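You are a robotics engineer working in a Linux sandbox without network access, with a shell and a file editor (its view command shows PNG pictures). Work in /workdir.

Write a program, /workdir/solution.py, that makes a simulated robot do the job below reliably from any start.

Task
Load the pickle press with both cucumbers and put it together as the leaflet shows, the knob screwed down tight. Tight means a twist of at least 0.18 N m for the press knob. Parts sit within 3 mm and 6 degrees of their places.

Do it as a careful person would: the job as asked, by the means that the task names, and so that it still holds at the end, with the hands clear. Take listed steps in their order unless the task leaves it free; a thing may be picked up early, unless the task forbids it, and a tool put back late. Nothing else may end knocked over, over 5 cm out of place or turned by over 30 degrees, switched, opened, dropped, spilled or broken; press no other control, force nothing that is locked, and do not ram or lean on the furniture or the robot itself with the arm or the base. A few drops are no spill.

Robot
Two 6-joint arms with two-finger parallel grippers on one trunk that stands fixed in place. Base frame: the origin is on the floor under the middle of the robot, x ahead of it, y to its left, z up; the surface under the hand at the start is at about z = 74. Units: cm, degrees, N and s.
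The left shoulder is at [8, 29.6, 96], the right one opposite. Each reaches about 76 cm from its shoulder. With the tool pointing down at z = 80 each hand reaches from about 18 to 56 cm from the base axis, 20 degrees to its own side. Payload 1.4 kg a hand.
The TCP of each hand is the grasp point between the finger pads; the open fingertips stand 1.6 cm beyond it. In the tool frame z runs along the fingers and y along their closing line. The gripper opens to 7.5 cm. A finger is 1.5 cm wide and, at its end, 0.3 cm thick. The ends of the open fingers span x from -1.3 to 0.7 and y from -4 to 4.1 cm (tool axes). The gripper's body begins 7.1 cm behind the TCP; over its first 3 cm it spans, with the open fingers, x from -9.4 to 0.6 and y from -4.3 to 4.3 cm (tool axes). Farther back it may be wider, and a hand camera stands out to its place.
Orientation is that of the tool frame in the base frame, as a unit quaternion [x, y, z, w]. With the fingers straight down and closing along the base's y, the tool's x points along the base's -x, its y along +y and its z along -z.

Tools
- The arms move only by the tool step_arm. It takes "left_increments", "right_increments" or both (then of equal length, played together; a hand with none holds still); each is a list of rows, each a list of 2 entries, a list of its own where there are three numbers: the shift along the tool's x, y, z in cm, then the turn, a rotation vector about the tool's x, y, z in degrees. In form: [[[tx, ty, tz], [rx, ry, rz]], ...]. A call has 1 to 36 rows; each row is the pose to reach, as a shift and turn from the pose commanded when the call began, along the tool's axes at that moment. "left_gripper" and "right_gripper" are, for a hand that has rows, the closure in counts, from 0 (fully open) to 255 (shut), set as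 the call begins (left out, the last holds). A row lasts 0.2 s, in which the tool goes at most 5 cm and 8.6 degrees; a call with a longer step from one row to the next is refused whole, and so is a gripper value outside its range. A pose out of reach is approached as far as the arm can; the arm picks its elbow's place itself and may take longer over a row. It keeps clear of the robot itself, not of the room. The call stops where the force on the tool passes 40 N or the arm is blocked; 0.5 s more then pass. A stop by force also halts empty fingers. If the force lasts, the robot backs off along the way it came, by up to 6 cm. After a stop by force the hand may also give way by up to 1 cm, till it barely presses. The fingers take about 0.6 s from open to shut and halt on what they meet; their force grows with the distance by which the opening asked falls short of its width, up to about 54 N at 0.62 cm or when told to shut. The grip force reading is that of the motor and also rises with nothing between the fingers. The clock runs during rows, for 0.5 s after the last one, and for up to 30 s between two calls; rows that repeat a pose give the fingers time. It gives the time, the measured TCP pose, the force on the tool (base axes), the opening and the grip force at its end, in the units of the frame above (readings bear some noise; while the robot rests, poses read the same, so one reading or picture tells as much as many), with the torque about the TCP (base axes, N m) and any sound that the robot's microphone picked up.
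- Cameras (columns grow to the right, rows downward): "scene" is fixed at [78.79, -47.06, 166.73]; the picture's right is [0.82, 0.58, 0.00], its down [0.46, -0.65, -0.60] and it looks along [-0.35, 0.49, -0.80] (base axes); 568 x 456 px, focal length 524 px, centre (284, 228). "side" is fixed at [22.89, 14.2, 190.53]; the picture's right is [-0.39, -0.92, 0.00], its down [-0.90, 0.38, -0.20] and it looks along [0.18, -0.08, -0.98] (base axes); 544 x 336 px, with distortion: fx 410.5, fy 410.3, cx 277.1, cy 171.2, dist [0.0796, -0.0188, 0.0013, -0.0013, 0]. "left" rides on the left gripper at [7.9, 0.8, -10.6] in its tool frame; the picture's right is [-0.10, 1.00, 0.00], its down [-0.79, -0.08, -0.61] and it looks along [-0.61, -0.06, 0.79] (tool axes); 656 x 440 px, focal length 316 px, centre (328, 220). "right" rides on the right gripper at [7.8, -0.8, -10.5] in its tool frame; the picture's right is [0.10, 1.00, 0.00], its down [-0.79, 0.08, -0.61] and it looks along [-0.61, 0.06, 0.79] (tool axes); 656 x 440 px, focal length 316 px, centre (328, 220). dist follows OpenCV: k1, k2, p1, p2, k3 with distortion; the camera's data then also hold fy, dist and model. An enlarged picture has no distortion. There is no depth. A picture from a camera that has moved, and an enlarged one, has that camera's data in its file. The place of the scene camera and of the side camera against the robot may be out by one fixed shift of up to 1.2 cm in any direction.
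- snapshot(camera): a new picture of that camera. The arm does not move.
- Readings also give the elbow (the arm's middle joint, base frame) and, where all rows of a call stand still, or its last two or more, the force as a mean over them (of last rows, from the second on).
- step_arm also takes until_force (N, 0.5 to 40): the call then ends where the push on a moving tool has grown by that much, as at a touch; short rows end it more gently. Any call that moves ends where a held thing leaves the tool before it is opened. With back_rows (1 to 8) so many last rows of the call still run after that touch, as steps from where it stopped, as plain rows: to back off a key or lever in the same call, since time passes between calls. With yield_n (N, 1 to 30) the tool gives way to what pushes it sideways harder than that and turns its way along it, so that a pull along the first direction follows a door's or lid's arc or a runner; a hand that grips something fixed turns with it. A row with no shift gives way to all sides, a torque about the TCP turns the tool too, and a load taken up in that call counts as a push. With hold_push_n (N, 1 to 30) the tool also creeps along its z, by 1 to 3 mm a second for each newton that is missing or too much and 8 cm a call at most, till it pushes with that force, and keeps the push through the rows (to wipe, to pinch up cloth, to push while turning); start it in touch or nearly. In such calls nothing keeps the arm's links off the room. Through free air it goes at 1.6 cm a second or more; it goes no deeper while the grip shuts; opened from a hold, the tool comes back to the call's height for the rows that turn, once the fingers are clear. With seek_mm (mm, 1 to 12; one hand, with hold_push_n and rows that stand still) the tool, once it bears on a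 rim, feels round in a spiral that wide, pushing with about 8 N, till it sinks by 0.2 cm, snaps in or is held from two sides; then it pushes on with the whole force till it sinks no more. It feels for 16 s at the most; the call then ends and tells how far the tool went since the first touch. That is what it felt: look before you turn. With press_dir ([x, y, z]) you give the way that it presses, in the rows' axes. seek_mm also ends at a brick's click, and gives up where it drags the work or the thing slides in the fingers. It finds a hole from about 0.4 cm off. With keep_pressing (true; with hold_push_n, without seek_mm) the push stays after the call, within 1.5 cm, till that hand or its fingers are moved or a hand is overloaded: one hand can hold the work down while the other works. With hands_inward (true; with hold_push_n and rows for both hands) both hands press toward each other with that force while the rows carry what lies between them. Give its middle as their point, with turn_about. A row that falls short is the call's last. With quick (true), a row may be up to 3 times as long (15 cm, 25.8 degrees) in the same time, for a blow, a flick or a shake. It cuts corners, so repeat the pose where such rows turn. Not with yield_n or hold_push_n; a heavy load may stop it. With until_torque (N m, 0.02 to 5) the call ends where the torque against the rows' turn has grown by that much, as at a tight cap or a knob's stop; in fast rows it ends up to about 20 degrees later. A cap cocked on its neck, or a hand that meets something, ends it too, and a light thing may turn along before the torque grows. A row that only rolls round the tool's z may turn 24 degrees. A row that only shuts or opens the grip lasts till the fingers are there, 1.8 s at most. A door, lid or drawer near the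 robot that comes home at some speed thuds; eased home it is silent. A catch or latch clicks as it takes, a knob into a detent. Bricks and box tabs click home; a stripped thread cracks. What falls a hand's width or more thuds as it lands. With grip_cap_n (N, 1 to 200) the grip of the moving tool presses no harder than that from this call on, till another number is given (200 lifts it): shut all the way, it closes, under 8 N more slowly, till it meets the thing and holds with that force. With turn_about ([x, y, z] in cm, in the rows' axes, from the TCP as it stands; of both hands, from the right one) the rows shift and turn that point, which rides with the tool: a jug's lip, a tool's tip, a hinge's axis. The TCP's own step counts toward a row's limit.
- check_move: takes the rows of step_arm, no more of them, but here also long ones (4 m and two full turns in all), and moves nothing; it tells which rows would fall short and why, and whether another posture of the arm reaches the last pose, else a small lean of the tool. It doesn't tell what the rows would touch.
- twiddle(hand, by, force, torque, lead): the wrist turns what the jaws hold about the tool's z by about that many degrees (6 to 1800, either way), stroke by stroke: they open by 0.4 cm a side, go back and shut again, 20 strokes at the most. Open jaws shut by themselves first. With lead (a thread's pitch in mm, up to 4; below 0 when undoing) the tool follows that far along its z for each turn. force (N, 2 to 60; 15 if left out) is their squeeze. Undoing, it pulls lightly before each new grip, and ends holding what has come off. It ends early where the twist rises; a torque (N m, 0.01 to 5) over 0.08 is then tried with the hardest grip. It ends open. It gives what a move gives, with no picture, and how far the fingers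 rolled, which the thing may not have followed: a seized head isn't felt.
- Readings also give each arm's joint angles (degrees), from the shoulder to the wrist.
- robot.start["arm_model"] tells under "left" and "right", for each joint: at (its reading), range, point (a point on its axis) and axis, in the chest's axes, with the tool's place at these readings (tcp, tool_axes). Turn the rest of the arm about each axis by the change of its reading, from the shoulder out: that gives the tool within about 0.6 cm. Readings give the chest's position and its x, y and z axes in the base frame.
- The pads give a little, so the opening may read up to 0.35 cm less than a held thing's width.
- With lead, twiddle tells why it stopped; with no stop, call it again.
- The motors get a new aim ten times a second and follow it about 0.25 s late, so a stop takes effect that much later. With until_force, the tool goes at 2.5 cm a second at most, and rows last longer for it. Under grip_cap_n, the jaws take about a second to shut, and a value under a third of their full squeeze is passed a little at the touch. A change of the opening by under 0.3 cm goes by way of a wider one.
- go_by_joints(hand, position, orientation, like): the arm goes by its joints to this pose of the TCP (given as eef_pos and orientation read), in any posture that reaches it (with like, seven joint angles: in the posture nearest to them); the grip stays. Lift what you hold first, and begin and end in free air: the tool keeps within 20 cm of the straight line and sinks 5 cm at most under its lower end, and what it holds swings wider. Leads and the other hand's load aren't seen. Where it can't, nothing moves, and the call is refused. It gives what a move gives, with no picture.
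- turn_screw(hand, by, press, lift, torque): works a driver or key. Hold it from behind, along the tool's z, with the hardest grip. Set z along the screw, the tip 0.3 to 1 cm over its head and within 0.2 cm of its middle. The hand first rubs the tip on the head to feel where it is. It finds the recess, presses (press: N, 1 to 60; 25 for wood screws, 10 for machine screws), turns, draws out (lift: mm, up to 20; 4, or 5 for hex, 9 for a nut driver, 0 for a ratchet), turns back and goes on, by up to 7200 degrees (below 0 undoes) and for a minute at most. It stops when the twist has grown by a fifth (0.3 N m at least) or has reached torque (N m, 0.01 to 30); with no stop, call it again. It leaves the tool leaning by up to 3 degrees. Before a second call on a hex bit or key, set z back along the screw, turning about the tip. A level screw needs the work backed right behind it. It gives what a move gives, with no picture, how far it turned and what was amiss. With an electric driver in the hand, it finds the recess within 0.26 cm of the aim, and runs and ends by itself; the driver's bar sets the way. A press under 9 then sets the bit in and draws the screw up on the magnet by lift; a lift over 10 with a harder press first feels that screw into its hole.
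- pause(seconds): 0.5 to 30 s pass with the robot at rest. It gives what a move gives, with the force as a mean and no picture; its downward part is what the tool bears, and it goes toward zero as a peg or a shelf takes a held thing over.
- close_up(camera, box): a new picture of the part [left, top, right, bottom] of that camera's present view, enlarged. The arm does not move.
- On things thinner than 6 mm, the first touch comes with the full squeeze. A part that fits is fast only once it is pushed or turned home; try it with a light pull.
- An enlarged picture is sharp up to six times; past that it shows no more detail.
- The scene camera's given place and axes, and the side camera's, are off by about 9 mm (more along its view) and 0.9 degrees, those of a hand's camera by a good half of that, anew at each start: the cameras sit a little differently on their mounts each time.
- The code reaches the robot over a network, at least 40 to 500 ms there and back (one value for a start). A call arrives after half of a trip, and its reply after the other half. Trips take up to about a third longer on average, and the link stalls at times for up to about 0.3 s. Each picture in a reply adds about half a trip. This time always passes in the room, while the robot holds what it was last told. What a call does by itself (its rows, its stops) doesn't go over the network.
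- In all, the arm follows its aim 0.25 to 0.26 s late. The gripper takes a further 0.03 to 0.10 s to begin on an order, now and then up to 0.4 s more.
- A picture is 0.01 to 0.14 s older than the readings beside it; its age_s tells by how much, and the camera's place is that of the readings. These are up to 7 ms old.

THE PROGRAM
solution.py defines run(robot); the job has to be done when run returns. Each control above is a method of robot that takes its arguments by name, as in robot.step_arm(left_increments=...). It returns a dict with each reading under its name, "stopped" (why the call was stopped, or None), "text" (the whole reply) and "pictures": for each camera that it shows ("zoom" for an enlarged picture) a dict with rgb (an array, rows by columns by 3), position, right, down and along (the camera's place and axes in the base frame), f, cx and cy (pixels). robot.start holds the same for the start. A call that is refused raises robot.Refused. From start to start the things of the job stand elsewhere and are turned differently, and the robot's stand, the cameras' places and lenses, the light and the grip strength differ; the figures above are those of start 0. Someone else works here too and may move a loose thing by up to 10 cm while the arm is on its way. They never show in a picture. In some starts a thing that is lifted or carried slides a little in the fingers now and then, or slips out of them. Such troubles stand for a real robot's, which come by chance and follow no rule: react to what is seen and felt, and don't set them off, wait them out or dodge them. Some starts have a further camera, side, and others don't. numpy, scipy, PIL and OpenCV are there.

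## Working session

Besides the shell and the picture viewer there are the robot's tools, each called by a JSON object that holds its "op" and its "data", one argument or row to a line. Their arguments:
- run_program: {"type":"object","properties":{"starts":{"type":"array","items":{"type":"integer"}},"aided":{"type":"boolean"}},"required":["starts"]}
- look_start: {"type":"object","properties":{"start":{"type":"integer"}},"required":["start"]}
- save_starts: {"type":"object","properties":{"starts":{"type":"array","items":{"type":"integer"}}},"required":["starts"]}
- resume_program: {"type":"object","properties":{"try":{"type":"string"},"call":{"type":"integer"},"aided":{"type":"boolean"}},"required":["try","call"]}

Start 0 reads:
clock: 0.0
left_eef_pos: [32.09, 23.24, 101.87]
left_orientation: [0.004, 1.0, 0.0, 0.002]
left_wrist_force: [-0.6, -0.6, 0.0]
left_torque: [0.02, -0.02, 0.04]
left_gripper_width: 7.5
left_grip_force: 0.0
left_joint angles: [12.6, 9.2, 0.0, 85.8, 84.9, 90.0, 12.2]
left_elbow: [12.09, 28.6, 122.1]
right_eef_pos: [28.39, -42.42, 96.58]
right_orientation: [0.006, 1.0, -0.001, -0.01]
right_wrist_force: [0.1, -0.5, -0.3]
right_torque: [-0.03, 0.01, -0.02]
right_gripper_width: 7.5
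right_grip_force: 0.0
right_joint angles: [-24.7, 6.1, 0.0, 101.6, 73.3, 90.5, -24.0]
right_elbow: [10.3, -31.99, 122.3]
chest position: [-0.0, -0.01, 96.01]
chest axes: [[1.0, -0.0004, 0.0], [0.0004, 1.0, 0.0], [0.0, 0.0, 1.0]]
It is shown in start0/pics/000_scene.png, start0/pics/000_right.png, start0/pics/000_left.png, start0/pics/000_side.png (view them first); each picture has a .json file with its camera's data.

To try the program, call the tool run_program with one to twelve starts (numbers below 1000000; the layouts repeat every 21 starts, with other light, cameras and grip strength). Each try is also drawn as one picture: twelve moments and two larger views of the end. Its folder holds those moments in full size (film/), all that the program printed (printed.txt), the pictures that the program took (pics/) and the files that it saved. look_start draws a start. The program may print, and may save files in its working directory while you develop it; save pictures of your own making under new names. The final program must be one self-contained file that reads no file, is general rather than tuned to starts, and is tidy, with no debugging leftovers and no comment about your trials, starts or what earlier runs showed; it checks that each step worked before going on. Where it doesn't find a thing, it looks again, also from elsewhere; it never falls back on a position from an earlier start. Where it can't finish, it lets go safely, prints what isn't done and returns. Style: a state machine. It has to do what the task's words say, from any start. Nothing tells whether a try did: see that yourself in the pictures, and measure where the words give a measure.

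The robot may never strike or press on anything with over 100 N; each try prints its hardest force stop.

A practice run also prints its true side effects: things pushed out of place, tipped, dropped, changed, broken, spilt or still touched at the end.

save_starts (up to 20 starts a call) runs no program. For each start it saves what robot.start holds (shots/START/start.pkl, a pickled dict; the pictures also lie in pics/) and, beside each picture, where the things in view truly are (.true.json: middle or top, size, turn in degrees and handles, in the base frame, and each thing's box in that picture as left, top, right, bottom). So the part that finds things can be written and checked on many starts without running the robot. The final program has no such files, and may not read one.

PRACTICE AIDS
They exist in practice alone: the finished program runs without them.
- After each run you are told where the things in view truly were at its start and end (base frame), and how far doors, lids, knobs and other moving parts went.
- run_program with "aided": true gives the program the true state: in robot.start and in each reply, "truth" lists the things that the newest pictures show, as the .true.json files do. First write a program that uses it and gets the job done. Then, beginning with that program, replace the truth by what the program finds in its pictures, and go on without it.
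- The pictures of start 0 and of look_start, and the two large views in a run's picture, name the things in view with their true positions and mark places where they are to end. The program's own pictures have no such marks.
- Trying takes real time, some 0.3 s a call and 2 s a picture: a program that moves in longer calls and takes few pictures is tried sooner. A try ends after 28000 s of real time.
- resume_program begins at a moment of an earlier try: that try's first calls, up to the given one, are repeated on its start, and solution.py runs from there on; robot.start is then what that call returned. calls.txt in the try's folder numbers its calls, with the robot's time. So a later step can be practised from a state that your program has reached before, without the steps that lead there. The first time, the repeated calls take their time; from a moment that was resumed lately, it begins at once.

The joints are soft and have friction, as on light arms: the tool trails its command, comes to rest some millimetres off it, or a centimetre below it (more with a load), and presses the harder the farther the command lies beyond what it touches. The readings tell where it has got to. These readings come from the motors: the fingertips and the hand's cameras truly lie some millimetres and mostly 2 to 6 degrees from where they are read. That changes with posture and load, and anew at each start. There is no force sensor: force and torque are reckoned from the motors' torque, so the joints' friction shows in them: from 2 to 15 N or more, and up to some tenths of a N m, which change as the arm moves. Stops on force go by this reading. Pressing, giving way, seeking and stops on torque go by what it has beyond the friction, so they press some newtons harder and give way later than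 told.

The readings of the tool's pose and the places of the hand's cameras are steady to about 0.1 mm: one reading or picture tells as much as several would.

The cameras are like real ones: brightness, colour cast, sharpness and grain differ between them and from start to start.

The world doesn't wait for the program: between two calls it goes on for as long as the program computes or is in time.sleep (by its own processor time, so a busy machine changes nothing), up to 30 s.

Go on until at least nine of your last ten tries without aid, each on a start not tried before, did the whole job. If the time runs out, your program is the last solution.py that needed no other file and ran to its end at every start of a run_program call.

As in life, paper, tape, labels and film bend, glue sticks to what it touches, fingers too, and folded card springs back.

```bash
cd /workdir; ls -laR . | head -60; for f in start0/pics/*.json; do echo $f; cat $f; echo; done
```

```text
.:
total 16
drwxr-xr-x  4 agent agent 4096 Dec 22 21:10 .
drwxr-xr-x 22 root  root  4096 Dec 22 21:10 ..
drwxr-xr-x  2 agent agent 4096 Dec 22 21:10 pics
drwxr-xr-x  3 agent agent 4096 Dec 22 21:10 start0

./pics:
total 8
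drwxr-xr-x 2 agent agent 4096 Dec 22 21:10 .
drwxr-xr-x 4 agent agent 4096 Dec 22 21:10 ..

./start0:
total 12
drwxr-xr-x 3 agent agent 4096 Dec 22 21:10 .
drwxr-xr-x 4 agent agent 4096 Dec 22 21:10 ..
drwxr-xr-x 2 agent agent 4096 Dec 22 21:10 pics

./start0/pics:
total 1372
drwxr-xr-x 2 agent agent   4096 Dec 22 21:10 .
drwxr-xr-x 3 agent agent   4096 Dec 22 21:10 ..
-rw-r--r-- 1 agent agent    197 Jan  1  1970 000_left.json
-rw-r--r-- 1 agent agent 416689 Jan  1  1970 000_left.png
-rw-r--r-- 1 agent agent    197 Jan  1  1970 000_right.json
-rw-r--r-- 1 agent agent 292521 Jan  1  1970 000_right.png
-rw-r--r-- 1 agent agent    195 Jan  1  1970 000_scene.json
-rw-r--r-- 1 agent agent 368416 Jan  1  1970 000_scene.png
-rw-r--r-- 1 agent agent    275 Jan  1  1970 000_side.json
-rw-r--r-- 1 agent agent 296583 Jan  1  1970 000_side.png
start0/pics/000_left.json
{"position": [24.13, 24.04, 112.48], "right": [0.1036, 0.9946, -0.0006], "down": [0.7846, -0.0814, 0.6146], "along": [0.6112, -0.0642, -0.7889], "f": 315.9, "cx": 328.0, "cy": 220.0, "age_s": 0.02}
start0/pics/000_right.json
{"position": [20.77, -43.18, 107.19], "right": [-0.0862, 0.9962, -0.0002], "down": [0.7992, 0.0693, 0.597], "along": [0.5948, 0.0513, -0.8022], "f": 315.9, "cx": 328.0, "cy": 220.0, "age_s": 0.046}
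start0/pics/000_scene.json
{"position": [78.79, -47.06, 166.73], "right": [0.8156, 0.5787, 0.0], "down": [0.4608, -0.6494, -0.605], "along": [-0.3501, 0.4934, -0.7962], "f": 524.2, "cx": 284.0, "cy": 228.0, "age_s": 0.016}
start0/pics/000_side.json
{"position": [22.89, 14.2, 190.53], "right": [-0.3869, -0.9221, 0.0], "down": [-0.9041, 0.3793, -0.1966], "along": [0.1813, -0.0761, -0.9805], "f": 410.5, "cx": 277.1, "cy": 171.2, "fy": 410.3, "dist": [0.0796, -0.0188, 0.0013, -0.0013, 0], "model": "radial", "age_s": 0.043}
```

View /workdir/start0/pics/000_scene.png

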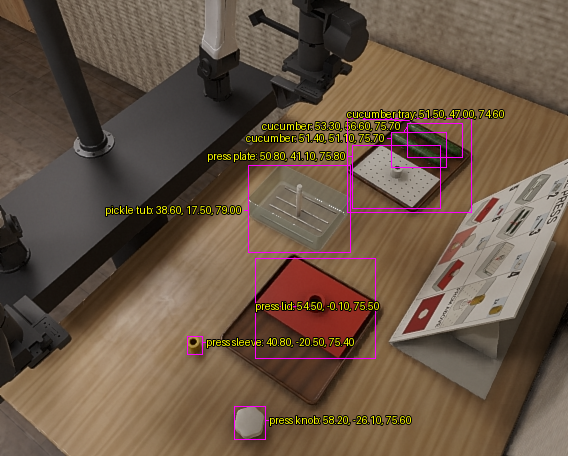

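View /workdir/start0/pics/000_right.png

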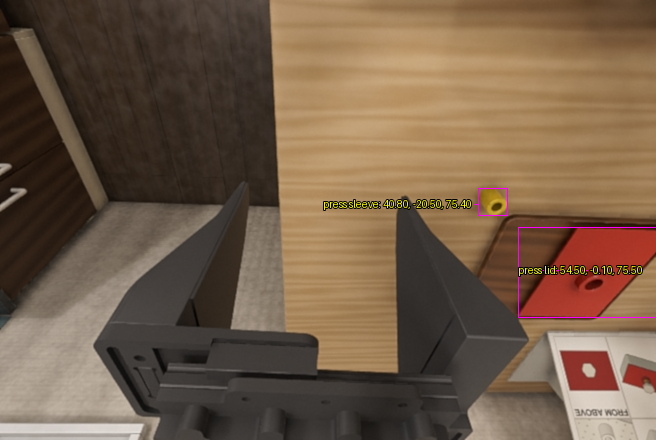

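View /workdir/start0/pics/000_left.png

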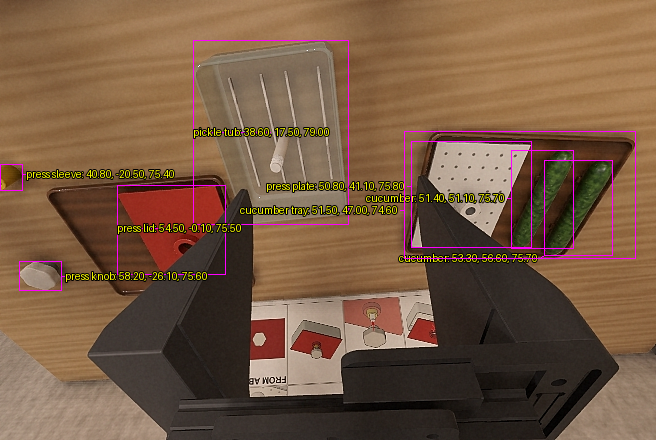

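View /workdir/start0/pics/000_side.png

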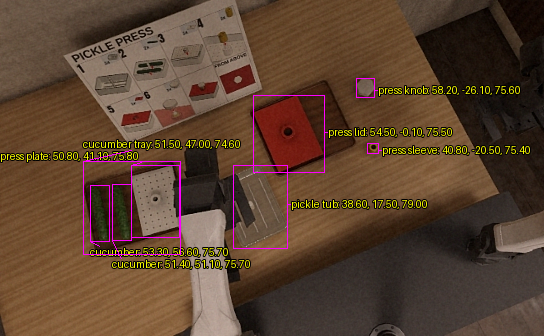

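{"op": "save_starts", "data": {
  "starts": [0,1,2,3,4,5,6,7,8,9,10,11,12,13,14,15,16,17,18,19]
}}

```text
shots/0: start.pkl, pics/000_scene.true.json, pics/000_right.true.json, pics/000_left.true.json, pics/000_side.true.json
shots/1: start.pkl, pics/000_scene.true.json, pics/000_right.true.json, pics/000_left.true.json, pics/000_side.true.json
shots/2: start.pkl, pics/000_scene.true.json, pics/000_right.true.json, pics/000_left.true.json, pics/000_side.true.json
shots/3: start.pkl, pics/000_scene.true.json, pics/000_right.true.json, pics/000_left.true.json, pics/000_side.true.json
shots/4: start.pkl, pics/000_scene.true.json, pics/000_right.true.json, pics/000_left.true.json, pics/000_side.true.json
shots/5: start.pkl, pics/000_scene.true.json, pics/000_right.true.json, pics/000_left.true.json, pics/000_side.true.json
shots/6: start.pkl, pics/000_scene.true.json, pics/000_right.true.json, pics/000_left.true.json, pics/000_side.true.json
shots/7: start.pkl, pics/000_scene.true.json, pics/000_right.true.json, pics/000_left.true.json, pics/000_side.true.json
shots/8: start.pkl, pics/000_scene.true.json, pics/000_right.true.json, pics/000_left.true.json, pics/000_side.true.json
shots/9: start.pkl, pics/000_scene.true.json, pics/000_right.true.json, pics/000_left.true.json, pics/000_side.true.json
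shots/10: start.pkl, pics/000_scene.true.json, pics/000_right.true.json, pics/000_left.true.json, pics/000_side.true.json
shots/11: start.pkl, pics/000_scene.true.json, pics/000_right.true.json, pics/000_left.true.json, pics/000_side.true.json
shots/12: start.pkl, pics/000_scene.true.json, pics/000_right.true.json, pics/000_left.true.json, pics/000_side.true.json
shots/13: start.pkl, pics/000_scene.true.json, pics/000_right.true.json, pics/000_left.true.json, pics/000_side.true.json
shots/14: start.pkl, pics/000_scene.true.json, pics/000_right.true.json, pics/000_left.true.json, pics/000_side.true.json
shots/15: start.pkl, pics/000_scene.true.json, pics/000_right.true.json, pics/000_left.true.json, pics/000_side.true.json
shots/16: start.pkl, pics/000_scene.true.json, pics/000_right.true.json, pics/000_left.true.json, pics/000_side.true.json
shots/17: start.pkl, pics/000_scene.true.json, pics/000_right.true.json, pics/000_left.true.json, pics/000_side.true.json
shots/18: start.pkl, pics/000_scene.true.json, pics/000_right.true.json, pics/000_left.true.json, pics/000_side.true.json
shots/19: start.pkl, pics/000_scene.true.json, pics/000_right.true.json, pics/000_left.true.json, pics/000_side.true.json
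```

```bash
cd /workdir; nproc; free -g; python3 -V; python3 -c "import cv2, numpy, scipy, PIL; print(cv2.__version__, numpy.__version__, scipy.__version__, PIL.__version__)"; pip list 2>/dev/null | head -50
cat > solution.py <<'E'
def run(robot):
    print(robot.start.keys())
    print(robot.start["text"])
    print(robot.start["arm_model"])
    print(robot.start.get("truth"))
    print([m for m in dir(robot)])
    r = robot.close_up(camera="side", box=[60, 0, 270, 145])
    print(r["text"])
    r = robot.close_up(camera="side", box=[65, 40, 165, 105])
    r = robot.close_up(camera="side", box=[150, 5, 250, 75])
    r = robot.close_up(camera="side", box=[95, 80, 195, 145])
    r = robot.close_up(camera="side", box=[170, 50, 270, 115])
    r = robot.close_up(camera="scene", box=[380, 150, 568, 360])
    r = robot.close_up(camera="scene", box=[240, 160, 360, 260])
    r = robot.close_up(camera="scene", box=[345, 115, 475, 220])
    r = robot.close_up(camera="scene", box=[245, 250, 385, 365])
    r = robot.close_up(camera="scene", box=[170, 325, 290, 445])
E
```

```text
2
               total        used        free      shared  buff/cache   available
Mem:               3           0           3           0           0           3
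Swap:              0           0           0
Python 3.13.15
4.12.0 2.3.5 1.16.1 12.3.0
```

{"op": "run_program", "data": {
  "starts": [0],
  "aided": true
}}

```text
start 0: the program ran to its end; ended at 1 s after 10 calls; force stops 0; side effects: none; picture: runs/002_start0/film.png
truly, at the start (base frame, cm): pickle tub middle [38.6, 17.5, 79.0], turned -178.0 degrees; cucumber middle [53.3, 56.6, 75.7], turned -7.0 degrees; cucumber middle [51.4, 51.1, 75.7], turned -7.0 degrees; press plate middle [50.8, 41.1, 75.8], turned -7.0 degrees; press sleeve middle [40.8, -20.5, 75.4], turned -26.0 degrees; press lid middle [54.5, -0.1, 75.5], turned 0.0 degrees; press knob middle [58.2, -26.1, 75.6], turned 114.0 degrees; cucumber tray middle [51.5, 47.0, 74.6], turned -97.0 degrees
truly, at the end (base frame, cm): pickle tub middle [38.6, 17.5, 79.0], turned -178.0 degrees; cucumber middle [53.3, 56.6, 75.7], turned -7.0 degrees; cucumber middle [51.4, 51.1, 75.7], turned -7.0 degrees; press plate middle [50.8, 41.1, 75.8], turned -7.0 degrees; press sleeve middle [40.8, -20.5, 75.4], turned -26.0 degrees; press lid middle [54.5, -0.1, 75.5], turned 0.0 degrees; press knob middle [58.2, -26.1, 75.6], turned 114.0 degrees; cucumber tray middle [51.5, 47.0, 74.6], turned -97.0 degrees
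75, 0.0033], [-0.0032, 0.0006, 1.0]], 'slides': [False, False, False, False, False, False, False], 'tcp': [32.06, 23.24, 5.88], 'tool_axes': [[-1.0, 0.0063, -0.0032], [0.0063, 1.0, -0.0006], [0.0032, -0.0006, -1.0]]}, 'right': {'at': [-24.65, 6.09, 0.0, 101.61, 73.26, 90.52, -23.99], 'range': [[-148.0, 173.0], [-88.0, 118.0], [0.0, 0.0], [2.0, 175.0], [-88.0, 88.0], [2.0, 178.0], [-118.0, 118.0]], 'point': [[6.0, -30.0, -4.09], [7.82, -30.83, 0.0], [7.82, -30.83, 0.0], [10.36, -32.0, 26.25], [33.23, -42.5, 24.52], [36.71, -44.09, 17.06], [33.05, -42.45, 13.59]], 'axis': [[0.0, 0.0, 1.0], [0.4171, 0.9089, 0.0], [0.0, 0.0, 0.0], [0.4171, 0.9089, 0.0], [0.4171, 0.9089, 0.0], [-0.9087, 0.4171, 0.0166], [-0.0189, -0.0013, -0.9998]], 'slides': [False, False, False, False, False, False, False], 'tcp': [28.41, -42.42, 0.58], 'tool_axes': [[-0.9998, 0.0115, 0.0189], [0.0115, 0.9999, -0.0016], [-0.0189, -0.0013, -0.9998]]}}
[{'name': 'pickle tub', 'centre': [38.6, 17.5, 79.0], 'size': [19.0, 13.5, 10.0], 'yaw': -178.0, 'tilt': 0, 'foot_top_z': [74.0, 84.0]}, {'name': 'cucumber', 'centre': [53.3, 56.6, 75.7], 'size': [15.6, 2.6, 2.6], 'yaw': -7.0, 'tilt': 11, 'foot_top_z': [74.1, 77.2]}, {'name': 'cucumber', 'centre': [51.4, 51.1, 75.7], 'size': [15.6, 2.6, 2.6], 'yaw': -7.0, 'tilt': 11, 'foot_top_z': [74.1, 77.2]}, {'name': 'press plate', 'centre': [50.8, 41.1, 75.8], 'size': [17.4, 11.9, 2.8], 'yaw': -7.0, 'tilt': 0, 'foot_top_z': [74.4, 77.2]}, {'name': 'press sleeve', 'centre': [40.8, -20.5, 75.4], 'size': [2.4, 2.4, 2.8], 'yaw': -26.0, 'tilt': 0, 'foot_top_z': [74.0, 76.8]}, {'name': 'press lid', 'centre': [54.5, -0.1, 75.5], 'size': [19.4, 13.9, 2.2], 'yaw': 0.0, 'tilt': 0, 'foot_top_z': [74.4, 76.6]}, {'name': 'press knob', 'centre': [58.2, -26.1, 75.6], 'size': [5.0, 5.0, 3.3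], 'yaw': 114.0, 'tilt': 0, 'foot_top_z': [74.0, 77.3]}, {'name': 'cucumber tray', 'centre': [51.5, 47.0, 74.6], 'size': [26.0, 20.0, 1.2], 'yaw': -97.0, 'tilt': 0, 'foot_top_z': [74.0, 75.2]}]
['Refused', '__class__', '__delattr__', '__dict__', '__dir__', '__doc__', '__eq__', '__firstlineno__', '__format__', '__ge__', '__getattr__', '__getattribute__', '__getstate__', '__gt__', '__hash__', '__init__', '__init_subclass__', '__le__', '__lt__', '__module__', '__ne__', '__new__', '__reduce__', '__reduce_ex__', '__repr__', '__setattr__', '__sizeof__', '__static_attributes__', '__str__', '__subclasshook__', '__weakref__', '_answer', '_n', 'start']
2.32 times; it has an f, cx and cy of its own
```

```bash
cd /workdir; ls -R runs | head -60; cat runs/002_start0/printed.txt; cat runs/002_start0/calls.txt; cat shots/0/pics/000_scene.true.json
```

```text
runs:
002_start0

runs/002_start0:
calls.txt
film
film.png
pics
printed.txt
solution.py

runs/002_start0/film:
00_0s.png
01_0s.png
02_0s.png
03_0s.png
04_0s.png
05_0s.png
06_1s.png
07_1s.png
08_1s.png
09_1s.png
10_1s.png
11_1s.png

runs/002_start0/pics:
000_left.json
000_left.png
000_right.json
000_right.png
000_scene.json
000_scene.png
000_side.json
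000_side.png
001_zoom.json
001_zoom.png
002_zoom.json
002_zoom.png
003_zoom.json
003_zoom.png
004_zoom.json
004_zoom.png
005_zoom.json
005_zoom.png
006_zoom.json
006_zoom.png
007_zoom.json
007_zoom.png
008_zoom.json
008_zoom.png
009_zoom.json
009_zoom.png
010_zoom.json
010_zoom.png
dict_keys(['stopped', 'text', 'clock', 'left_eef_pos', 'left_orientation', 'left_wrist_force', 'left_torque', 'left_gripper_width', 'left_grip_force', 'left_joint angles', 'left_elbow', 'right_eef_pos', 'right_orientation', 'right_wrist_force', 'right_torque', 'right_gripper_width', 'right_grip_force', 'right_joint angles', 'right_elbow', 'chest position', 'chest axes', 'truth', 'pictures', 'arm_model'])
clock: 0.0
left_eef_pos: [32.09, 23.24, 101.87]
left_orientation: [0.004, 1.0, 0.0, 0.002]
left_wrist_force: [-0.6, -0.6, 0.0]
left_torque: [0.02, -0.02, 0.04]
left_gripper_width: 7.5
left_grip_force: 0.0
left_joint angles: [12.6, 9.2, 0.0, 85.8, 84.9, 90.0, 12.2]
left_elbow: [12.09, 28.6, 122.1]
right_eef_pos: [28.39, -42.42, 96.58]
right_orientation: [0.006, 1.0, -0.001, -0.01]
right_wrist_force: [0.1, -0.5, -0.3]
right_torque: [-0.03, 0.01, -0.02]
right_gripper_width: 7.5
right_grip_force: 0.0
right_joint angles: [-24.7, 6.1, 0.0, 101.6, 73.3, 90.5, -24.0]
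right_elbow: [10.3, -31.99, 122.3]
chest position: [-0.0, -0.01, 96.01]
chest axes: [[1.0, -0.0004, 0.0], [0.0004, 1.0, 0.0], [0.0, 0.0, 1.0]]
{'left': {'at': [12.56, 9.15, 0.0, 85.81, 84.85, 90.01, 12.21], 'range': [[-148.0, 173.0], [-88.0, 118.0], [0.0, 0.0], [2.0, 175.0], [-88.0, 88.0], [2.0, 178.0], [-118.0, 118.0]], 'point': [[6.0, 30.0, -4.09], [7.95, 29.56, 0.0], [7.95, 29.56, 0.0], [12.05, 28.65, 26.06], [36.38, 23.23, 29.92], [40.26, 22.36, 22.54], [36.42, 23.22, 18.99]], 'axis': [[0.0, 0.0, -1.0], [0.2175, 0.9761, 0.0], [0.0, 0.0, 0.0], [0.2175, 0.9761, 0.0], [0.2175, 0.9761, 0.0], [0.976, -0.2175, 0.0033], [-0.0032, 0.0006, 1.0]], 'slides': [False, False, False, False, False, False, False], 'tcp': [32.06, 23.24, 5.88], 'tool_axes': [[-1.0, 0.0063, -0.0032], [0.0063, 1.0, -0.0006], [0.0032, -0.0006, -1.0]]}, 'right': {'at': [-24.65, 6.09, 0.0, 101.61, 73.26, 90.52, -23.99], 'range': [[-148.0, 173.0], [-88.0, 118.0], [0.0, 0.0], [2.0, 175.0], [-88.0, 88.0], [2.0, 178.0], [-118.0, 118.0]], 'point': [[6.0, -30.0, -4.09], [7.82, -30.83, 0.0], [7.82, -30.83, 0.0], [10.36, -32.0, 26.25], [33.23, -42.5, 24.52], [36.71, -44.09, 17.06], [33.05, -42.45, 13.59]], 'axis': [[0.0, 0.0, 1.0], [0.4171, 0.9089, 0.0], [0.0, 0.0, 0.0], [0.4171, 0.9089, 0.0], [0.4171, 0.9089, 0.0], [-0.9087, 0.4171, 0.0166], [-0.0189, -0.0013, -0.9998]], 'slides': [False, False, False, False, False, False, False], 'tcp': [28.41, -42.42, 0.58], 'tool_axes': [[-0.9998, 0.0115, 0.0189], [0.0115, 0.9999, -0.0016], [-0.0189, -0.0013, -0.9998]]}}
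[{'name': 'pickle tub', 'centre': [38.6, 17.5, 79.0], 'size': [19.0, 13.5, 10.0], 'yaw': -178.0, 'tilt': 0, 'foot_top_z': [74.0, 84.0]}, {'name': 'cucumber', 'centre': [53.3, 56.6, 75.7], 'size': [15.6, 2.6, 2.6], 'yaw': -7.0, 'tilt': 11, 'foot_top_z': [74.1, 77.2]}, {'name': 'cucumber', 'centre': [51.4, 51.1, 75.7], 'size': [15.6, 2.6, 2.6], 'yaw': -7.0, 'tilt': 11, 'foot_top_z': [74.1, 77.2]}, {'name': 'press plate', 'centre': [50.8, 41.1, 75.8], 'size': [17.4, 11.9, 2.8], 'yaw': -7.0, 'tilt': 0, 'foot_top_z': [74.4, 77.2]}, {'name': 'press sleeve', 'centre': [40.8, -20.5, 75.4], 'size': [2.4, 2.4, 2.8], 'yaw': -26.0, 'tilt': 0, 'foot_top_z': [74.0, 76.8]}, {'name': 'press lid', 'centre': [54.5, -0.1, 75.5], 'size': [19.4, 13.9, 2.2], 'yaw': 0.0, 'tilt': 0, 'foot_top_z': [74.4, 76.6]}, {'name': 'press knob', 'centre': [58.2, -26.1, 75.6], 'size': [5.0, 5.0, 3.3], 'yaw': 114.0, 'tilt': 0, 'foot_top_z': [74.0, 77.3]}, {'name': 'cucumber tray', 'centre': [51.5, 47.0, 74.6], 'size': [26.0, 20.0, 1.2], 'yaw': -97.0, 'tilt': 0, 'foot_top_z': [74.0, 75.2]}]
['Refused', '__class__', '__delattr__', '__dict__', '__dir__', '__doc__', '__eq__', '__firstlineno__', '__format__', '__ge__', '__getattr__', '__getattribute__', '__getstate__', '__gt__', '__hash__', '__init__', '__init_subclass__', '__le__', '__lt__', '__module__', '__ne__', '__new__', '__reduce__', '__reduce_ex__', '__repr__', '__setattr__', '__sizeof__', '__static_attributes__', '__str__', '__subclasshook__', '__weakref__', '_answer', '_n', 'start']
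2.32 times; it has an f, cx and cy of its own
1 0.1 s close_up
2 0.2 s close_up
3 0.3 s close_up
4 0.4 s close_up
5 0.5 s close_up
6 0.6 s close_up
7 0.7 s close_up
8 0.8 s close_up
9 0.9 s close_up
10 1.0 s close_up
{"time_s": 0.0, "things": [{"name": "pickle tub", "centre": [38.6, 17.5, 79.0], "size": [19.0, 13.5, 10.0], "yaw": -178.0, "tilt": 0, "foot_top_z": [74.0, 84.0], "box": [248, 165, 350, 252]}, {"name": "cucumber", "centre": [53.3, 56.6, 75.7], "size": [15.6, 2.6, 2.6], "yaw": -7.0, "tilt": 11, "foot_top_z": [74.1, 77.2], "box": [407, 123, 462, 157]}, {"name": "cucumber", "centre": [51.4, 51.1, 75.7], "size": [15.6, 2.6, 2.6], "yaw": -7.0, "tilt": 11, "foot_top_z": [74.1, 77.2], "box": [391, 132, 446, 167]}, {"name": "press plate", "centre": [50.8, 41.1, 75.8], "size": [17.4, 11.9, 2.8], "yaw": -7.0, "tilt": 0, "foot_top_z": [74.4, 77.2], "box": [352, 145, 440, 208]}, {"name": "press sleeve", "centre": [40.8, -20.5, 75.4], "size": [2.4, 2.4, 2.8], "yaw": -26.0, "tilt": 0, "foot_top_z": [74.0, 76.8], "box": [187, 336, 202, 354]}, {"name": "press lid", "centre": [54.5, -0.1, 75.5], "size": [19.4, 13.9, 2.2], "yaw": 0.0, "tilt": 0, "foot_top_z": [74.4, 76.6], "box": [255, 258, 375, 358]}, {"name": "press knob", "centre": [58.2, -26.1, 75.6], "size": [5.0, 5.0, 3.3], "yaw": 114.0, "tilt": 0, "foot_top_z": [74.0, 77.3], "box": [234, 406, 265, 439]}, {"name": "cucumber tray", "centre": [51.5, 47.0, 74.6], "size": [26.0, 20.0, 1.2], "yaw": -97.0, "tilt": 0, "foot_top_z": [74.0, 75.2], "box": [347, 118, 471, 212]}]}
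```

View /workdir/runs/002_start0/pics/001_zoom.png

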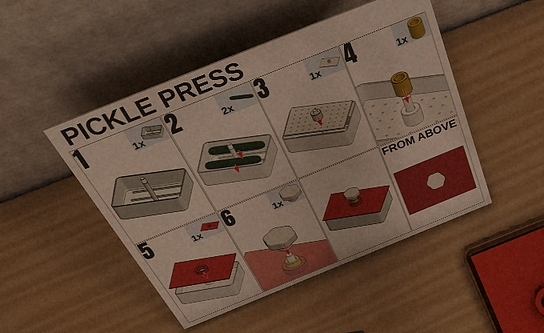

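```bash
cd /workdir; mkdir -p tmp; cat > mont.py <<'E'
import sys, cv2, numpy as np
def mont(files, out, cols=2, w=None):
    ims=[cv2.imread(f) if isinstance(f,str) else f for f in files]
    if w: ims=[cv2.resize(i,(w,int(i.shape[0]*w/i.shape[1])),interpolation=cv2.INTER_AREA if w<i.shape[1] else cv2.INTER_CUBIC) for i in ims]
    H=max(i.shape[0] for i in ims); W=max(i.shape[1] for i in ims)
    rows=(len(ims)+cols-1)//cols
    M=np.zeros((rows*H,cols*W,3),np.uint8)
    for k,i in enumerate(ims):
        M[k//cols*H:k//cols*H+i.shape[0],k%cols*W:k%cols*W+i.shape[1]]=i
        if isinstance(files[k],str):
            cv2.putText(M,files[k].replace('pics/','').replace('runs/','').replace('.png','')[-28:],(k%cols*W+3,k//cols*H+12),0,0.42,(0,255,255),1)
    cv2.imwrite(out,M)
if __name__=="__main__":
    mont(sys.argv[4:],sys.argv[1],int(sys.argv[2]),int(sys.argv[3]) or None)
E
python3 mont.py tmp/a.png 2 0 runs/002_start0/pics/00[2-5]_zoom.png; python3 mont.py tmp/b.png 2 0 runs/002_start0/pics/00[7-9]_zoom.png runs/002_start0/pics/010_zoom.png
```

```text
(no output)
```

View /workdir/tmp/a.png

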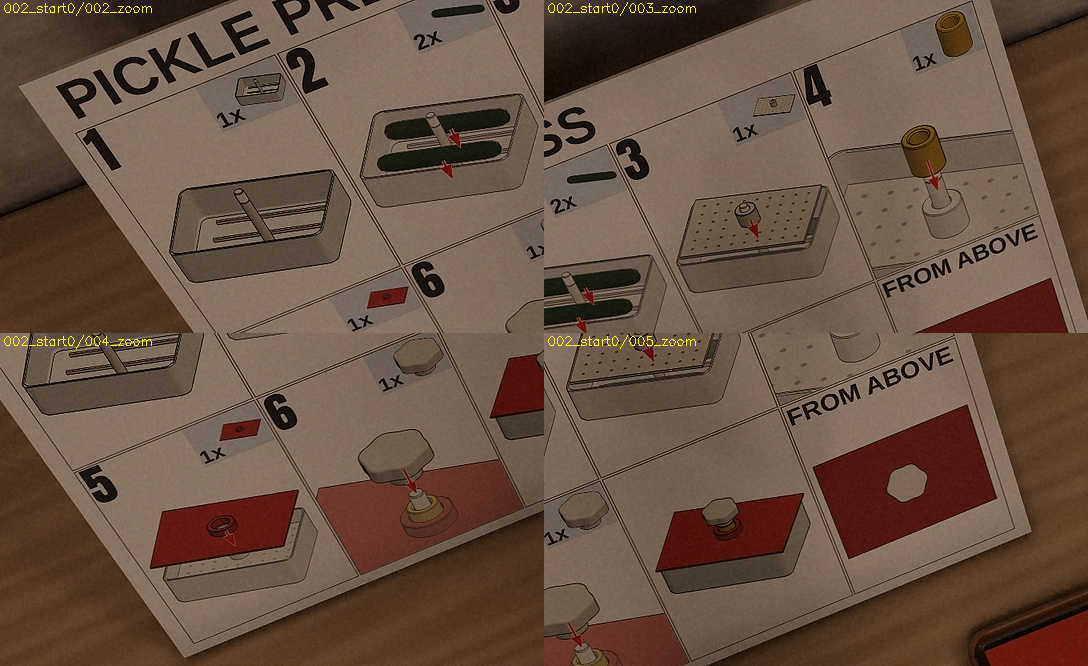

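View /workdir/tmp/b.png

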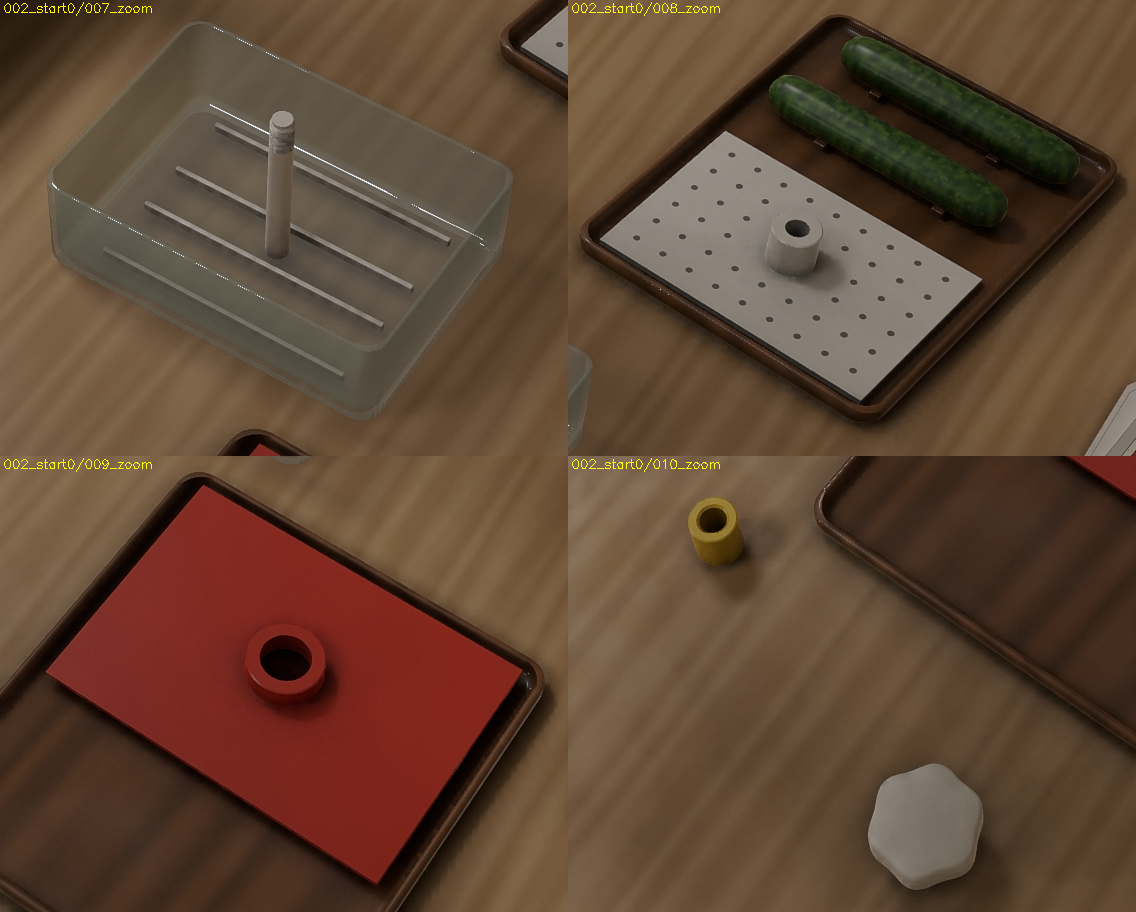

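```bash
cd /workdir; python3 mont.py tmp/a.png 4 480 $(for i in 0 1 2 3 4 5 6 7 8 9 10 11; do echo shots/$i/pics/000_scene.png; done); python3 mont.py tmp/b.png 4 480 $(for i in 12 13 14 15 16 17 18 19; do echo shots/$i/pics/000_scene.png; done)
python3 - <<'E'
import json,glob,pickle
for i in range(20):
    T={}
    for f in glob.glob(f'shots/{i}/pics/*.true.json'):
        for t in json.load(open(f))['things']:
            T[(t['name'],tuple(t['centre']))]=t
    s=pickle.load(open(f'shots/{i}/start.pkl','rb'))
    print(i,list(s['pictures']),s['left_eef_pos'],s['right_eef_pos'],s['chest position'],'scene',s['pictures']['scene']['position'],s['pictures']['scene']['f'], 'side',s['pictures'].get('side',{}).get('position'))
    print('   ', ' | '.join(f"{t['name'].split()[-1][:5]} {t['centre'][0]},{t['centre'][1]},{t['foot_top_z'][0]} {t['yaw']:.0f}" for k,t in sorted(T.items())))
    print('   ', [t['size'] for k,t in sorted(T.items())])
E
```

```text
0 ['scene', 'right', 'left', 'side'] [32.09, 23.24, 101.87] [28.39, -42.42, 96.58] [-0.0, -0.01, 96.01] scene [ 78.79 -47.06 166.73] 524.2 side [ 22.89  14.2  190.53]
    cucum 51.4,51.1,74.1 -7 | cucum 53.3,56.6,74.1 -7 | tray 51.5,47.0,74.0 -97 | tub 38.6,17.5,74.0 -178 | knob 58.2,-26.1,74.0 114 | lid 54.5,-0.1,74.4 0 | plate 50.8,41.1,74.4 -7 | sleev 40.8,-20.5,74.0 -26
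    [[15.6, 2.6, 2.6], [15.6, 2.6, 2.6], [26.0, 20.0, 1.2], [19.0, 13.5, 10.0], [5.0, 5.0, 3.3], [19.4, 13.9, 2.2], [17.4, 11.9, 2.8], [2.4, 2.4, 2.8]]
1 ['scene', 'right', 'left', 'side'] [27.81, 43.85, 96.82] [30.83, -13.95, 100.07] [-0.01, 0.0, 96.01] scene [ 50.71 -87.12 175.21] 626.4 side [ 18.85 -15.05 176.9 ]
    cucum 52.2,32.2,74.1 -3 | cucum 53.6,37.9,74.1 -3 | tray 52.6,28.2,74.0 -93 | tray 53.6,-24.7,74.0 -91 | tub 53.4,2.3,74.0 94 | knob 44.2,-32.4,74.4 -76 | lid 53.7,-20.1,74.4 -1 | plate 52.3,22.2,74.4 -3 | sleev 35.6,-31.3,74.0 -157
    [[15.6, 2.6, 2.6], [15.6, 2.6, 2.6], [26.0, 20.0, 1.2], [25.0, 22.0, 1.2], [19.0, 13.5, 10.0], [5.0, 5.0, 3.3], [19.4, 13.9, 2.2], [17.4, 11.9, 2.8], [2.4, 2.4, 2.8]]
2 ['scene', 'right', 'left', 'side'] [32.23, 22.62, 96.89] [28.25, -42.89, 96.38] [-0.02, 0.01, 96.01] scene [ 74.92 -62.6  153.97] 547.3 side [  0.44  -1.12 216.86]
    cucum 51.4,48.4,74.1 -13 | cucum 53.8,53.6,74.1 -13 | tray 51.0,44.3,74.0 -103 | tray 51.5,-10.1,74.0 -90 | tub 46.3,19.4,74.0 4 | knob 48.8,-27.2,74.0 110 | lid 51.5,-5.5,74.4 0 | plate 49.6,38.5,74.4 -13 | sleev 67.8,-20.0,74.0 2
    [[15.6, 2.6, 2.6], [15.6, 2.6, 2.6], [26.0, 20.0, 1.2], [25.0, 22.0, 1.2], [19.0, 13.5, 10.0], [5.0, 5.0, 3.3], [19.4, 13.9, 2.2], [17.4, 11.9, 2.8], [2.4, 2.4, 2.8]]
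3 ['scene', 'right', 'left', 'side'] [25.25, 47.3, 101.16] [32.05, -8.83, 96.85] [0.02, 0.02, 95.99] scene [ 58.69 -53.39 153.15] 459.9 side [  2.22 -21.51 205.26]
    cucum 53.5,36.3,74.1 -3 | cucum 55.0,42.0,74.1 -3 | tray 53.9,32.3,74.0 -93 | tray 54.5,-19.7,74.0 -90 | tub 53.0,6.4,74.0 -98 | knob 38.2,-4.0,74.0 -122 | lid 54.5,-15.1,74.4 0 | plate 53.6,26.3,74.4 -3 | sleev 54.0,-30.4,74.4 -113
    [[15.6, 2.6, 2.6], [15.6, 2.6, 2.6], [26.0, 20.0, 1.2], [25.0, 22.0, 1.2], [19.0, 13.5, 10.0], [5.0, 5.0, 3.3], [19.4, 13.9, 2.2], [17.4, 11.9, 2.8], [2.4, 2.4, 2.8]]
4 ['scene', 'right', 'left', 'side'] [25.92, 46.37, 96.51] [26.45, -46.11, 98.83] [-0.03, -0.02, 96.02] scene [ 21.33  54.92 164.17] 542.7 side [ 10.84  -2.54 216.02]
    cucum 50.8,34.0,74.1 -8 | cucum 52.8,39.5,74.1 -8 | tray 50.8,29.9,74.0 -98 | tray 52.3,-23.6,74.0 -89 | tub 55.5,1.5,74.0 -83 | knob 39.9,-5.7,74.0 147 | lid 52.2,-19.0,74.4 1 | plate 50.0,24.0,74.4 -8 | sleev 44.5,-29.1,74.4 -62
    [[15.6, 2.6, 2.6], [15.6, 2.6, 2.6], [26.0, 20.0, 1.2], [25.0, 22.0, 1.2], [19.0, 13.5, 10.0], [5.0, 5.0, 3.3], [19.4, 13.9, 2.2], [17.4, 11.9, 2.8], [2.4, 2.4, 2.8]]
5 ['scene', 'right', 'left', 'side'] [30.28, 25.56, 96.81] [30.72, -37.69, 96.6] [-0.01, -0.01, 96.0] scene [ 74.34 -64.07 142.24] 609.3 side [ -1.01   1.95 214.81]
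    cucum 46.8,50.5,74.1 -5 | cucum 48.4,56.1,74.1 -5 | tray 47.0,46.5,74.0 -95 | tray 48.9,-3.3,74.0 -90 | tub 40.1,20.7,74.0 18 | knob 67.0,-9.9,74.0 120 | lid 48.9,1.3,74.4 0 | plate 46.6,40.5,74.4 -5 | sleev 55.7,18.1,74.0 73
    [[15.6, 2.6, 2.6], [15.6, 2.6, 2.6], [26.0, 20.0, 1.2], [25.0, 22.0, 1.2], [19.0, 13.5, 10.0], [5.0, 5.0, 3.3], [19.4, 13.9, 2.2], [17.4, 11.9, 2.8], [2.4, 2.4, 2.8]]
6 ['scene', 'right', 'left', 'side'] [20.01, 51.63, 96.74] [30.13, -39.36, 96.54] [0.0, -0.01, 96.0] scene [-45.1  -99.43 203.16] 626.4 side [ 12.77  -5.72 188.39]
    cucum 47.3,50.6,74.1 -2 | cucum 48.7,56.3,74.1 -2 | tray 47.7,46.6,74.0 -92 | tub 45.0,20.3,74.0 4 | knob 44.6,-24.6,74.0 -122 | lid 49.5,-0.1,74.4 0 | plate 47.5,40.6,74.4 -2 | sleev 27.2,0.3,74.0 107
    [[15.6, 2.6, 2.6], [15.6, 2.6, 2.6], [26.0, 20.0, 1.2], [19.0, 13.5, 10.0], [5.0, 5.0, 3.3], [19.4, 13.9, 2.2], [17.4, 11.9, 2.8], [2.4, 2.4, 2.8]]
7 ['scene', 'right', 'left', 'side'] [28.98, 16.83, 101.94] [27.8, -43.39, 96.38] [-0.01, 0.0, 96.01] scene [ 32.91  65.49 163.49] 428.6 side [ 18.68  -4.43 184.78]
    cucum 52.8,40.6,74.1 3 | cucum 53.7,46.4,74.1 3 | tray 53.7,36.6,74.0 -87 | tray 54.5,-14.7,74.0 -90 | tub 52.2,11.1,74.0 -83 | knob 59.1,-33.4,74.0 129 | lid 54.5,-10.1,74.4 0 | plate 54.0,30.6,74.4 3 | sleev 38.1,2.7,74.0 77
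    [[15.6, 2.6, 2.6], [15.6, 2.6, 2.6], [26.0, 20.0, 1.2], [25.0, 22.0, 1.2], [19.0, 13.5, 10.0], [5.0, 5.0, 3.3], [19.4, 13.9, 2.2], [17.4, 11.9, 2.8], [2.4, 2.4, 2.8]]
8 ['scene', 'right', 'left', 'side'] [24.1, 48.69, 96.53] [28.12, -43.66, 100.48] [0.01, 0.0, 95.99] scene [ 19.39  65.45 163.7 ] 438.7 side [ 19.99  -2.22 185.51]
    cucum 45.4,45.8,74.1 10 | cucum 45.6,51.7,74.1 10 | tray 46.7,42.0,74.0 -80 | tub 45.4,16.2,74.0 166 | knob 55.2,-17.8,74.4 131 | lid 49.5,-5.1,74.4 0 | plate 47.7,36.0,74.4 10 | sleev 47.2,-30.3,74.0 138
    [[15.6, 2.6, 2.6], [15.6, 2.6, 2.6], [26.0, 20.0, 1.2], [19.0, 13.5, 10.0], [5.0, 5.0, 3.3], [19.4, 13.9, 2.2], [17.4, 11.9, 2.8], [2.4, 2.4, 2.8]]
9 ['scene', 'right', 'left', 'side'] [22.61, 50.66, 101.66] [29.07, -41.69, 96.51] [0.01, 0.01, 96.0] scene [ 86.05 -93.94 167.55] 626.4 side [ 20.31   9.52 187.86]
    cucum 51.5,50.8,74.1 -5 | cucum 53.2,56.4,74.1 -5 | tray 51.8,46.8,74.0 -95 | tub 49.6,20.4,74.0 -93 | knob 63.8,-11.9,74.4 164 | lid 54.5,-0.1,74.4 0 | plate 51.2,40.8,74.4 -5 | sleev 52.2,-23.2,74.0 39
    [[15.6, 2.6, 2.6], [15.6, 2.6, 2.6], [26.0, 20.0, 1.2], [19.0, 13.5, 10.0], [5.0, 5.0, 3.3], [19.4, 13.9, 2.2], [17.4, 11.9, 2.8], [2.4, 2.4, 2.8]]
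10 ['scene', 'right', 'left', 'side'] [29.06, 41.95, 101.04] [29.04, -16.39, 102.33] [0.0, 0.01, 95.99] scene [  6.52 -91.93 174.16] 626.4 side [ 26.49  -0.82 183.54]
    cucum 52.4,31.8,74.1 -3 | cucum 53.9,37.4,74.1 -3 | tray 52.8,27.7,74.0 -93 | tray 52.7,-24.5,74.0 -90 | tub 52.7,-0.2,74.0 -91 | knob 55.3,-41.8,74.0 130 | lid 52.6,-19.9,74.4 0 | plate 52.6,21.7,74.4 -3 | sleev 42.6,-41.6,74.0 -21
    [[15.6, 2.6, 2.6], [15.6, 2.6, 2.6], [26.0, 20.0, 1.2], [25.0, 22.0, 1.2], [19.0, 13.5, 10.0], [5.0, 5.0, 3.3], [19.4, 13.9, 2.2], [17.4, 11.9, 2.8], [2.4, 2.4, 2.8]]
11 ['scene', 'right', 'left', 'side'] [27.82, 44.26, 99.94] [29.6, -14.91, 96.75] [-0.02, -0.0, 96.0] scene [  5.6  -91.61 165.07] 626.4 side [ 53.26  23.97 218.48]
    cucum 55.5,27.5,74.1 -4 | cucum 57.0,33.1,74.1 -4 | tray 55.8,23.4,74.0 -94 | tray 59.5,-29.7,74.0 -90 | tub 60.4,-5.3,74.0 -94 | knob 44.4,-11.3,74.0 69 | lid 59.5,-25.1,74.4 0 | plate 55.4,17.4,74.4 -4 | sleev 37.6,-31.2,74.0 -174
    [[15.6, 2.6, 2.6], [15.6, 2.6, 2.6], [26.0, 20.0, 1.2], [25.0, 22.0, 1.2], [19.0, 13.5, 10.0], [5.0, 5.0, 3.3], [19.4, 13.9, 2.2], [17.4, 11.9, 2.8], [2.4, 2.4, 2.8]]
12 ['scene', 'right', 'left', 'side'] [21.14, 51.62, 102.81] [30.07, -40.19, 99.96] [0.02, 0.0, 95.98] scene [ 46.95 -49.81 169.95] 442.7 side [ 14.9   -1.32 185.93]
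    cucum 46.6,47.8,74.1 -11 | cucum 48.9,53.1,74.1 -11 | tray 46.3,43.7,74.0 -101 | tray 49.5,-9.7,74.0 -90 | tub 41.3,20.4,74.0 -1 | knob 46.2,-31.1,74.0 177 | lid 49.5,-5.1,74.4 0 | plate 45.2,37.8,74.4 -11 | sleev 53.6,7.9,74.0 104
    [[15.6, 2.6, 2.6], [15.6, 2.6, 2.6], [26.0, 20.0, 1.2], [25.0, 22.0, 1.2], [19.0, 13.5, 10.0], [5.0, 5.0, 3.3], [19.4, 13.9, 2.2], [17.4, 11.9, 2.8], [2.4, 2.4, 2.8]]
13 ['scene', 'right', 'left', 'side'] [23.2, 49.52, 96.69] [28.38, -42.52, 96.6] [-0.0, -0.0, 95.99] scene [ -5.68 -55.04 198.38] 617.6 side [ 10.31  17.56 182.19]
    cucum 48.9,45.2,74.1 0 | cucum 50.1,50.9,74.1 0 | tray 49.5,41.2,74.0 -90 | tub 43.9,17.7,74.0 -8 | knob 50.7,-25.0,74.0 -13 | lid 49.0,-2.5,74.4 -2 | plate 49.5,35.2,74.4 0 | sleev 50.7,-15.4,74.4 79
    [[15.6, 2.6, 2.6], [15.6, 2.6, 2.6], [26.0, 20.0, 1.2], [19.0, 13.5, 10.0], [5.0, 5.0, 3.3], [19.4, 13.9, 2.2], [17.4, 11.9, 2.8], [2.4, 2.4, 2.8]]
14 ['scene', 'right', 'left', 'side'] [27.88, 44.32, 102.13] [24.7, -48.23, 96.5] [-0.01, -0.0, 96.0] scene [  -9.66 -115.4   206.  ] 626.4 side [  9.45   6.03 217.7 ]
    cucum 54.2,42.1,74.1 14 | cucum 54.4,36.3,74.1 14 | tray 56.0,32.6,74.0 -76 | tub 54.2,5.8,74.0 -96 | knob 74.6,-37.8,74.0 -11 | lid 56.5,-19.5,74.4 84 | plate 57.5,26.7,74.4 14 | sleev 54.8,-37.9,74.0 76
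    [[15.6, 2.6, 2.6], [15.6, 2.6, 2.6], [26.0, 20.0, 1.2], [19.0, 13.5, 10.0], [5.0, 5.0, 3.3], [19.4, 13.9, 2.2], [17.4, 11.9, 2.8], [2.4, 2.4, 2.8]]
15 ['scene', 'right', 'left', 'side'] [26.17, 46.61, 96.41] [31.17, -11.16, 99.21] [-0.0, -0.01, 96.0] scene [ 27.82  60.52 161.68] 505.6 side [  3.57  -6.85 209.01]
    cucum 56.5,35.2,74.1 4 | cucum 57.3,41.0,74.1 4 | tray 57.3,31.2,74.0 -86 | tray 59.5,-19.7,74.0 -90 | tub 56.0,5.4,74.0 -100 | knob 37.0,-12.5,74.0 -154 | lid 59.5,-15.1,74.4 0 | plate 57.7,25.2,74.4 4 | sleev 53.8,-29.9,74.4 58
    [[15.6, 2.6, 2.6], [15.6, 2.6, 2.6], [26.0, 20.0, 1.2], [25.0, 22.0, 1.2], [19.0, 13.5, 10.0], [5.0, 5.0, 3.3], [19.4, 13.9, 2.2], [17.4, 11.9, 2.8], [2.4, 2.4, 2.8]]
16 ['scene', 'right', 'left', 'side'] [27.75, 44.05, 96.47] [29.02, -16.4, 102.87] [-0.02, 0.01, 96.0] scene [ 60.96 -64.97 156.62] 450.2 side [ 20.35   1.05 183.59]
    cucum 51.3,36.0,74.1 -3 | cucum 52.7,41.7,74.1 -3 | tray 51.7,32.0,74.0 -93 | tray 54.5,-19.7,74.0 -90 | tub 54.0,5.2,74.0 -85 | knob 53.7,-40.8,74.0 -78 | lid 54.5,-15.1,74.4 0 | plate 51.4,26.0,74.4 -3 | sleev 40.9,-32.9,74.0 -40
    [[15.6, 2.6, 2.6], [15.6, 2.6, 2.6], [26.0, 20.0, 1.2], [25.0, 22.0, 1.2], [19.0, 13.5, 10.0], [5.0, 5.0, 3.3], [19.4, 13.9, 2.2], [17.4, 11.9, 2.8], [2.4, 2.4, 2.8]]
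17 ['scene', 'right', 'left', 'side'] [27.23, 45.29, 96.57] [25.52, -47.46, 96.58] [0.01, 0.02, 96.0] scene [  84.38 -103.35  155.12] 626.4 side [  9.22  13.22 177.89]
    cucum 53.5,31.9,74.1 0 | cucum 54.7,37.6,74.1 0 | tray 54.1,27.8,74.0 -90 | tray 54.5,-24.7,74.0 -90 | tub 56.3,0.1,74.0 -179 | knob 38.5,-14.1,74.0 -178 | lid 54.5,-20.1,74.4 0 | plate 54.1,21.8,74.4 0 | sleev 55.4,-31.6,74.4 23
    [[15.6, 2.6, 2.6], [15.6, 2.6, 2.6], [26.0, 20.0, 1.2], [25.0, 22.0, 1.2], [19.0, 13.5, 10.0], [5.0, 5.0, 3.3], [19.4, 13.9, 2.2], [17.4, 11.9, 2.8], [2.4, 2.4, 2.8]]
18 ['scene', 'right', 'left', 'side'] [24.95, 48.17, 96.66] [27.5, -44.51, 99.67] [0.02, -0.01, 95.99] scene [ 81.17 -65.97 143.54] 504.0 side [ 20.24   2.92 184.89]
    cucum 50.3,39.3,74.1 0 | cucum 51.6,45.0,74.1 0 | tray 50.9,35.3,74.0 -90 | tub 54.7,11.5,74.0 4 | knob 67.2,-30.7,74.0 -22 | lid 54.5,-10.1,74.4 0 | plate 50.9,29.3,74.4 0 | sleev 34.9,-10.1,74.0 179
    [[15.6, 2.6, 2.6], [15.6, 2.6, 2.6], [26.0, 20.0, 1.2], [19.0, 13.5, 10.0], [5.0, 5.0, 3.3], [19.4, 13.9, 2.2], [17.4, 11.9, 2.8], [2.4, 2.4, 2.8]]
19 ['scene', 'right', 'left', 'side'] [34.78, 18.89, 96.79] [28.52, -42.5, 96.38] [-0.01, 0.01, 96.0] scene [ 14.99 -79.87 188.49] 626.4 side [  7.05  17.37 216.45]
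    cucum 52.9,40.3,74.1 -3 | cucum 54.5,45.9,74.1 -3 | tray 53.3,36.2,74.0 -93 | tray 53.6,-14.9,74.0 -87 | tub 53.9,10.8,74.0 -86 | knob 53.2,-34.0,74.0 135 | lid 53.3,-10.3,74.4 3 | plate 53.0,30.2,74.4 -3 | sleev 40.8,17.1,74.0 15
    [[15.6, 2.6, 2.6], [15.6, 2.6, 2.6], [26.0, 20.0, 1.2], [25.0, 22.0, 1.2], [19.0, 13.5, 10.0], [5.0, 5.0, 3.3], [19.4, 13.9, 2.2], [17.4, 11.9, 2.8], [2.4, 2.4, 2.8]]
```

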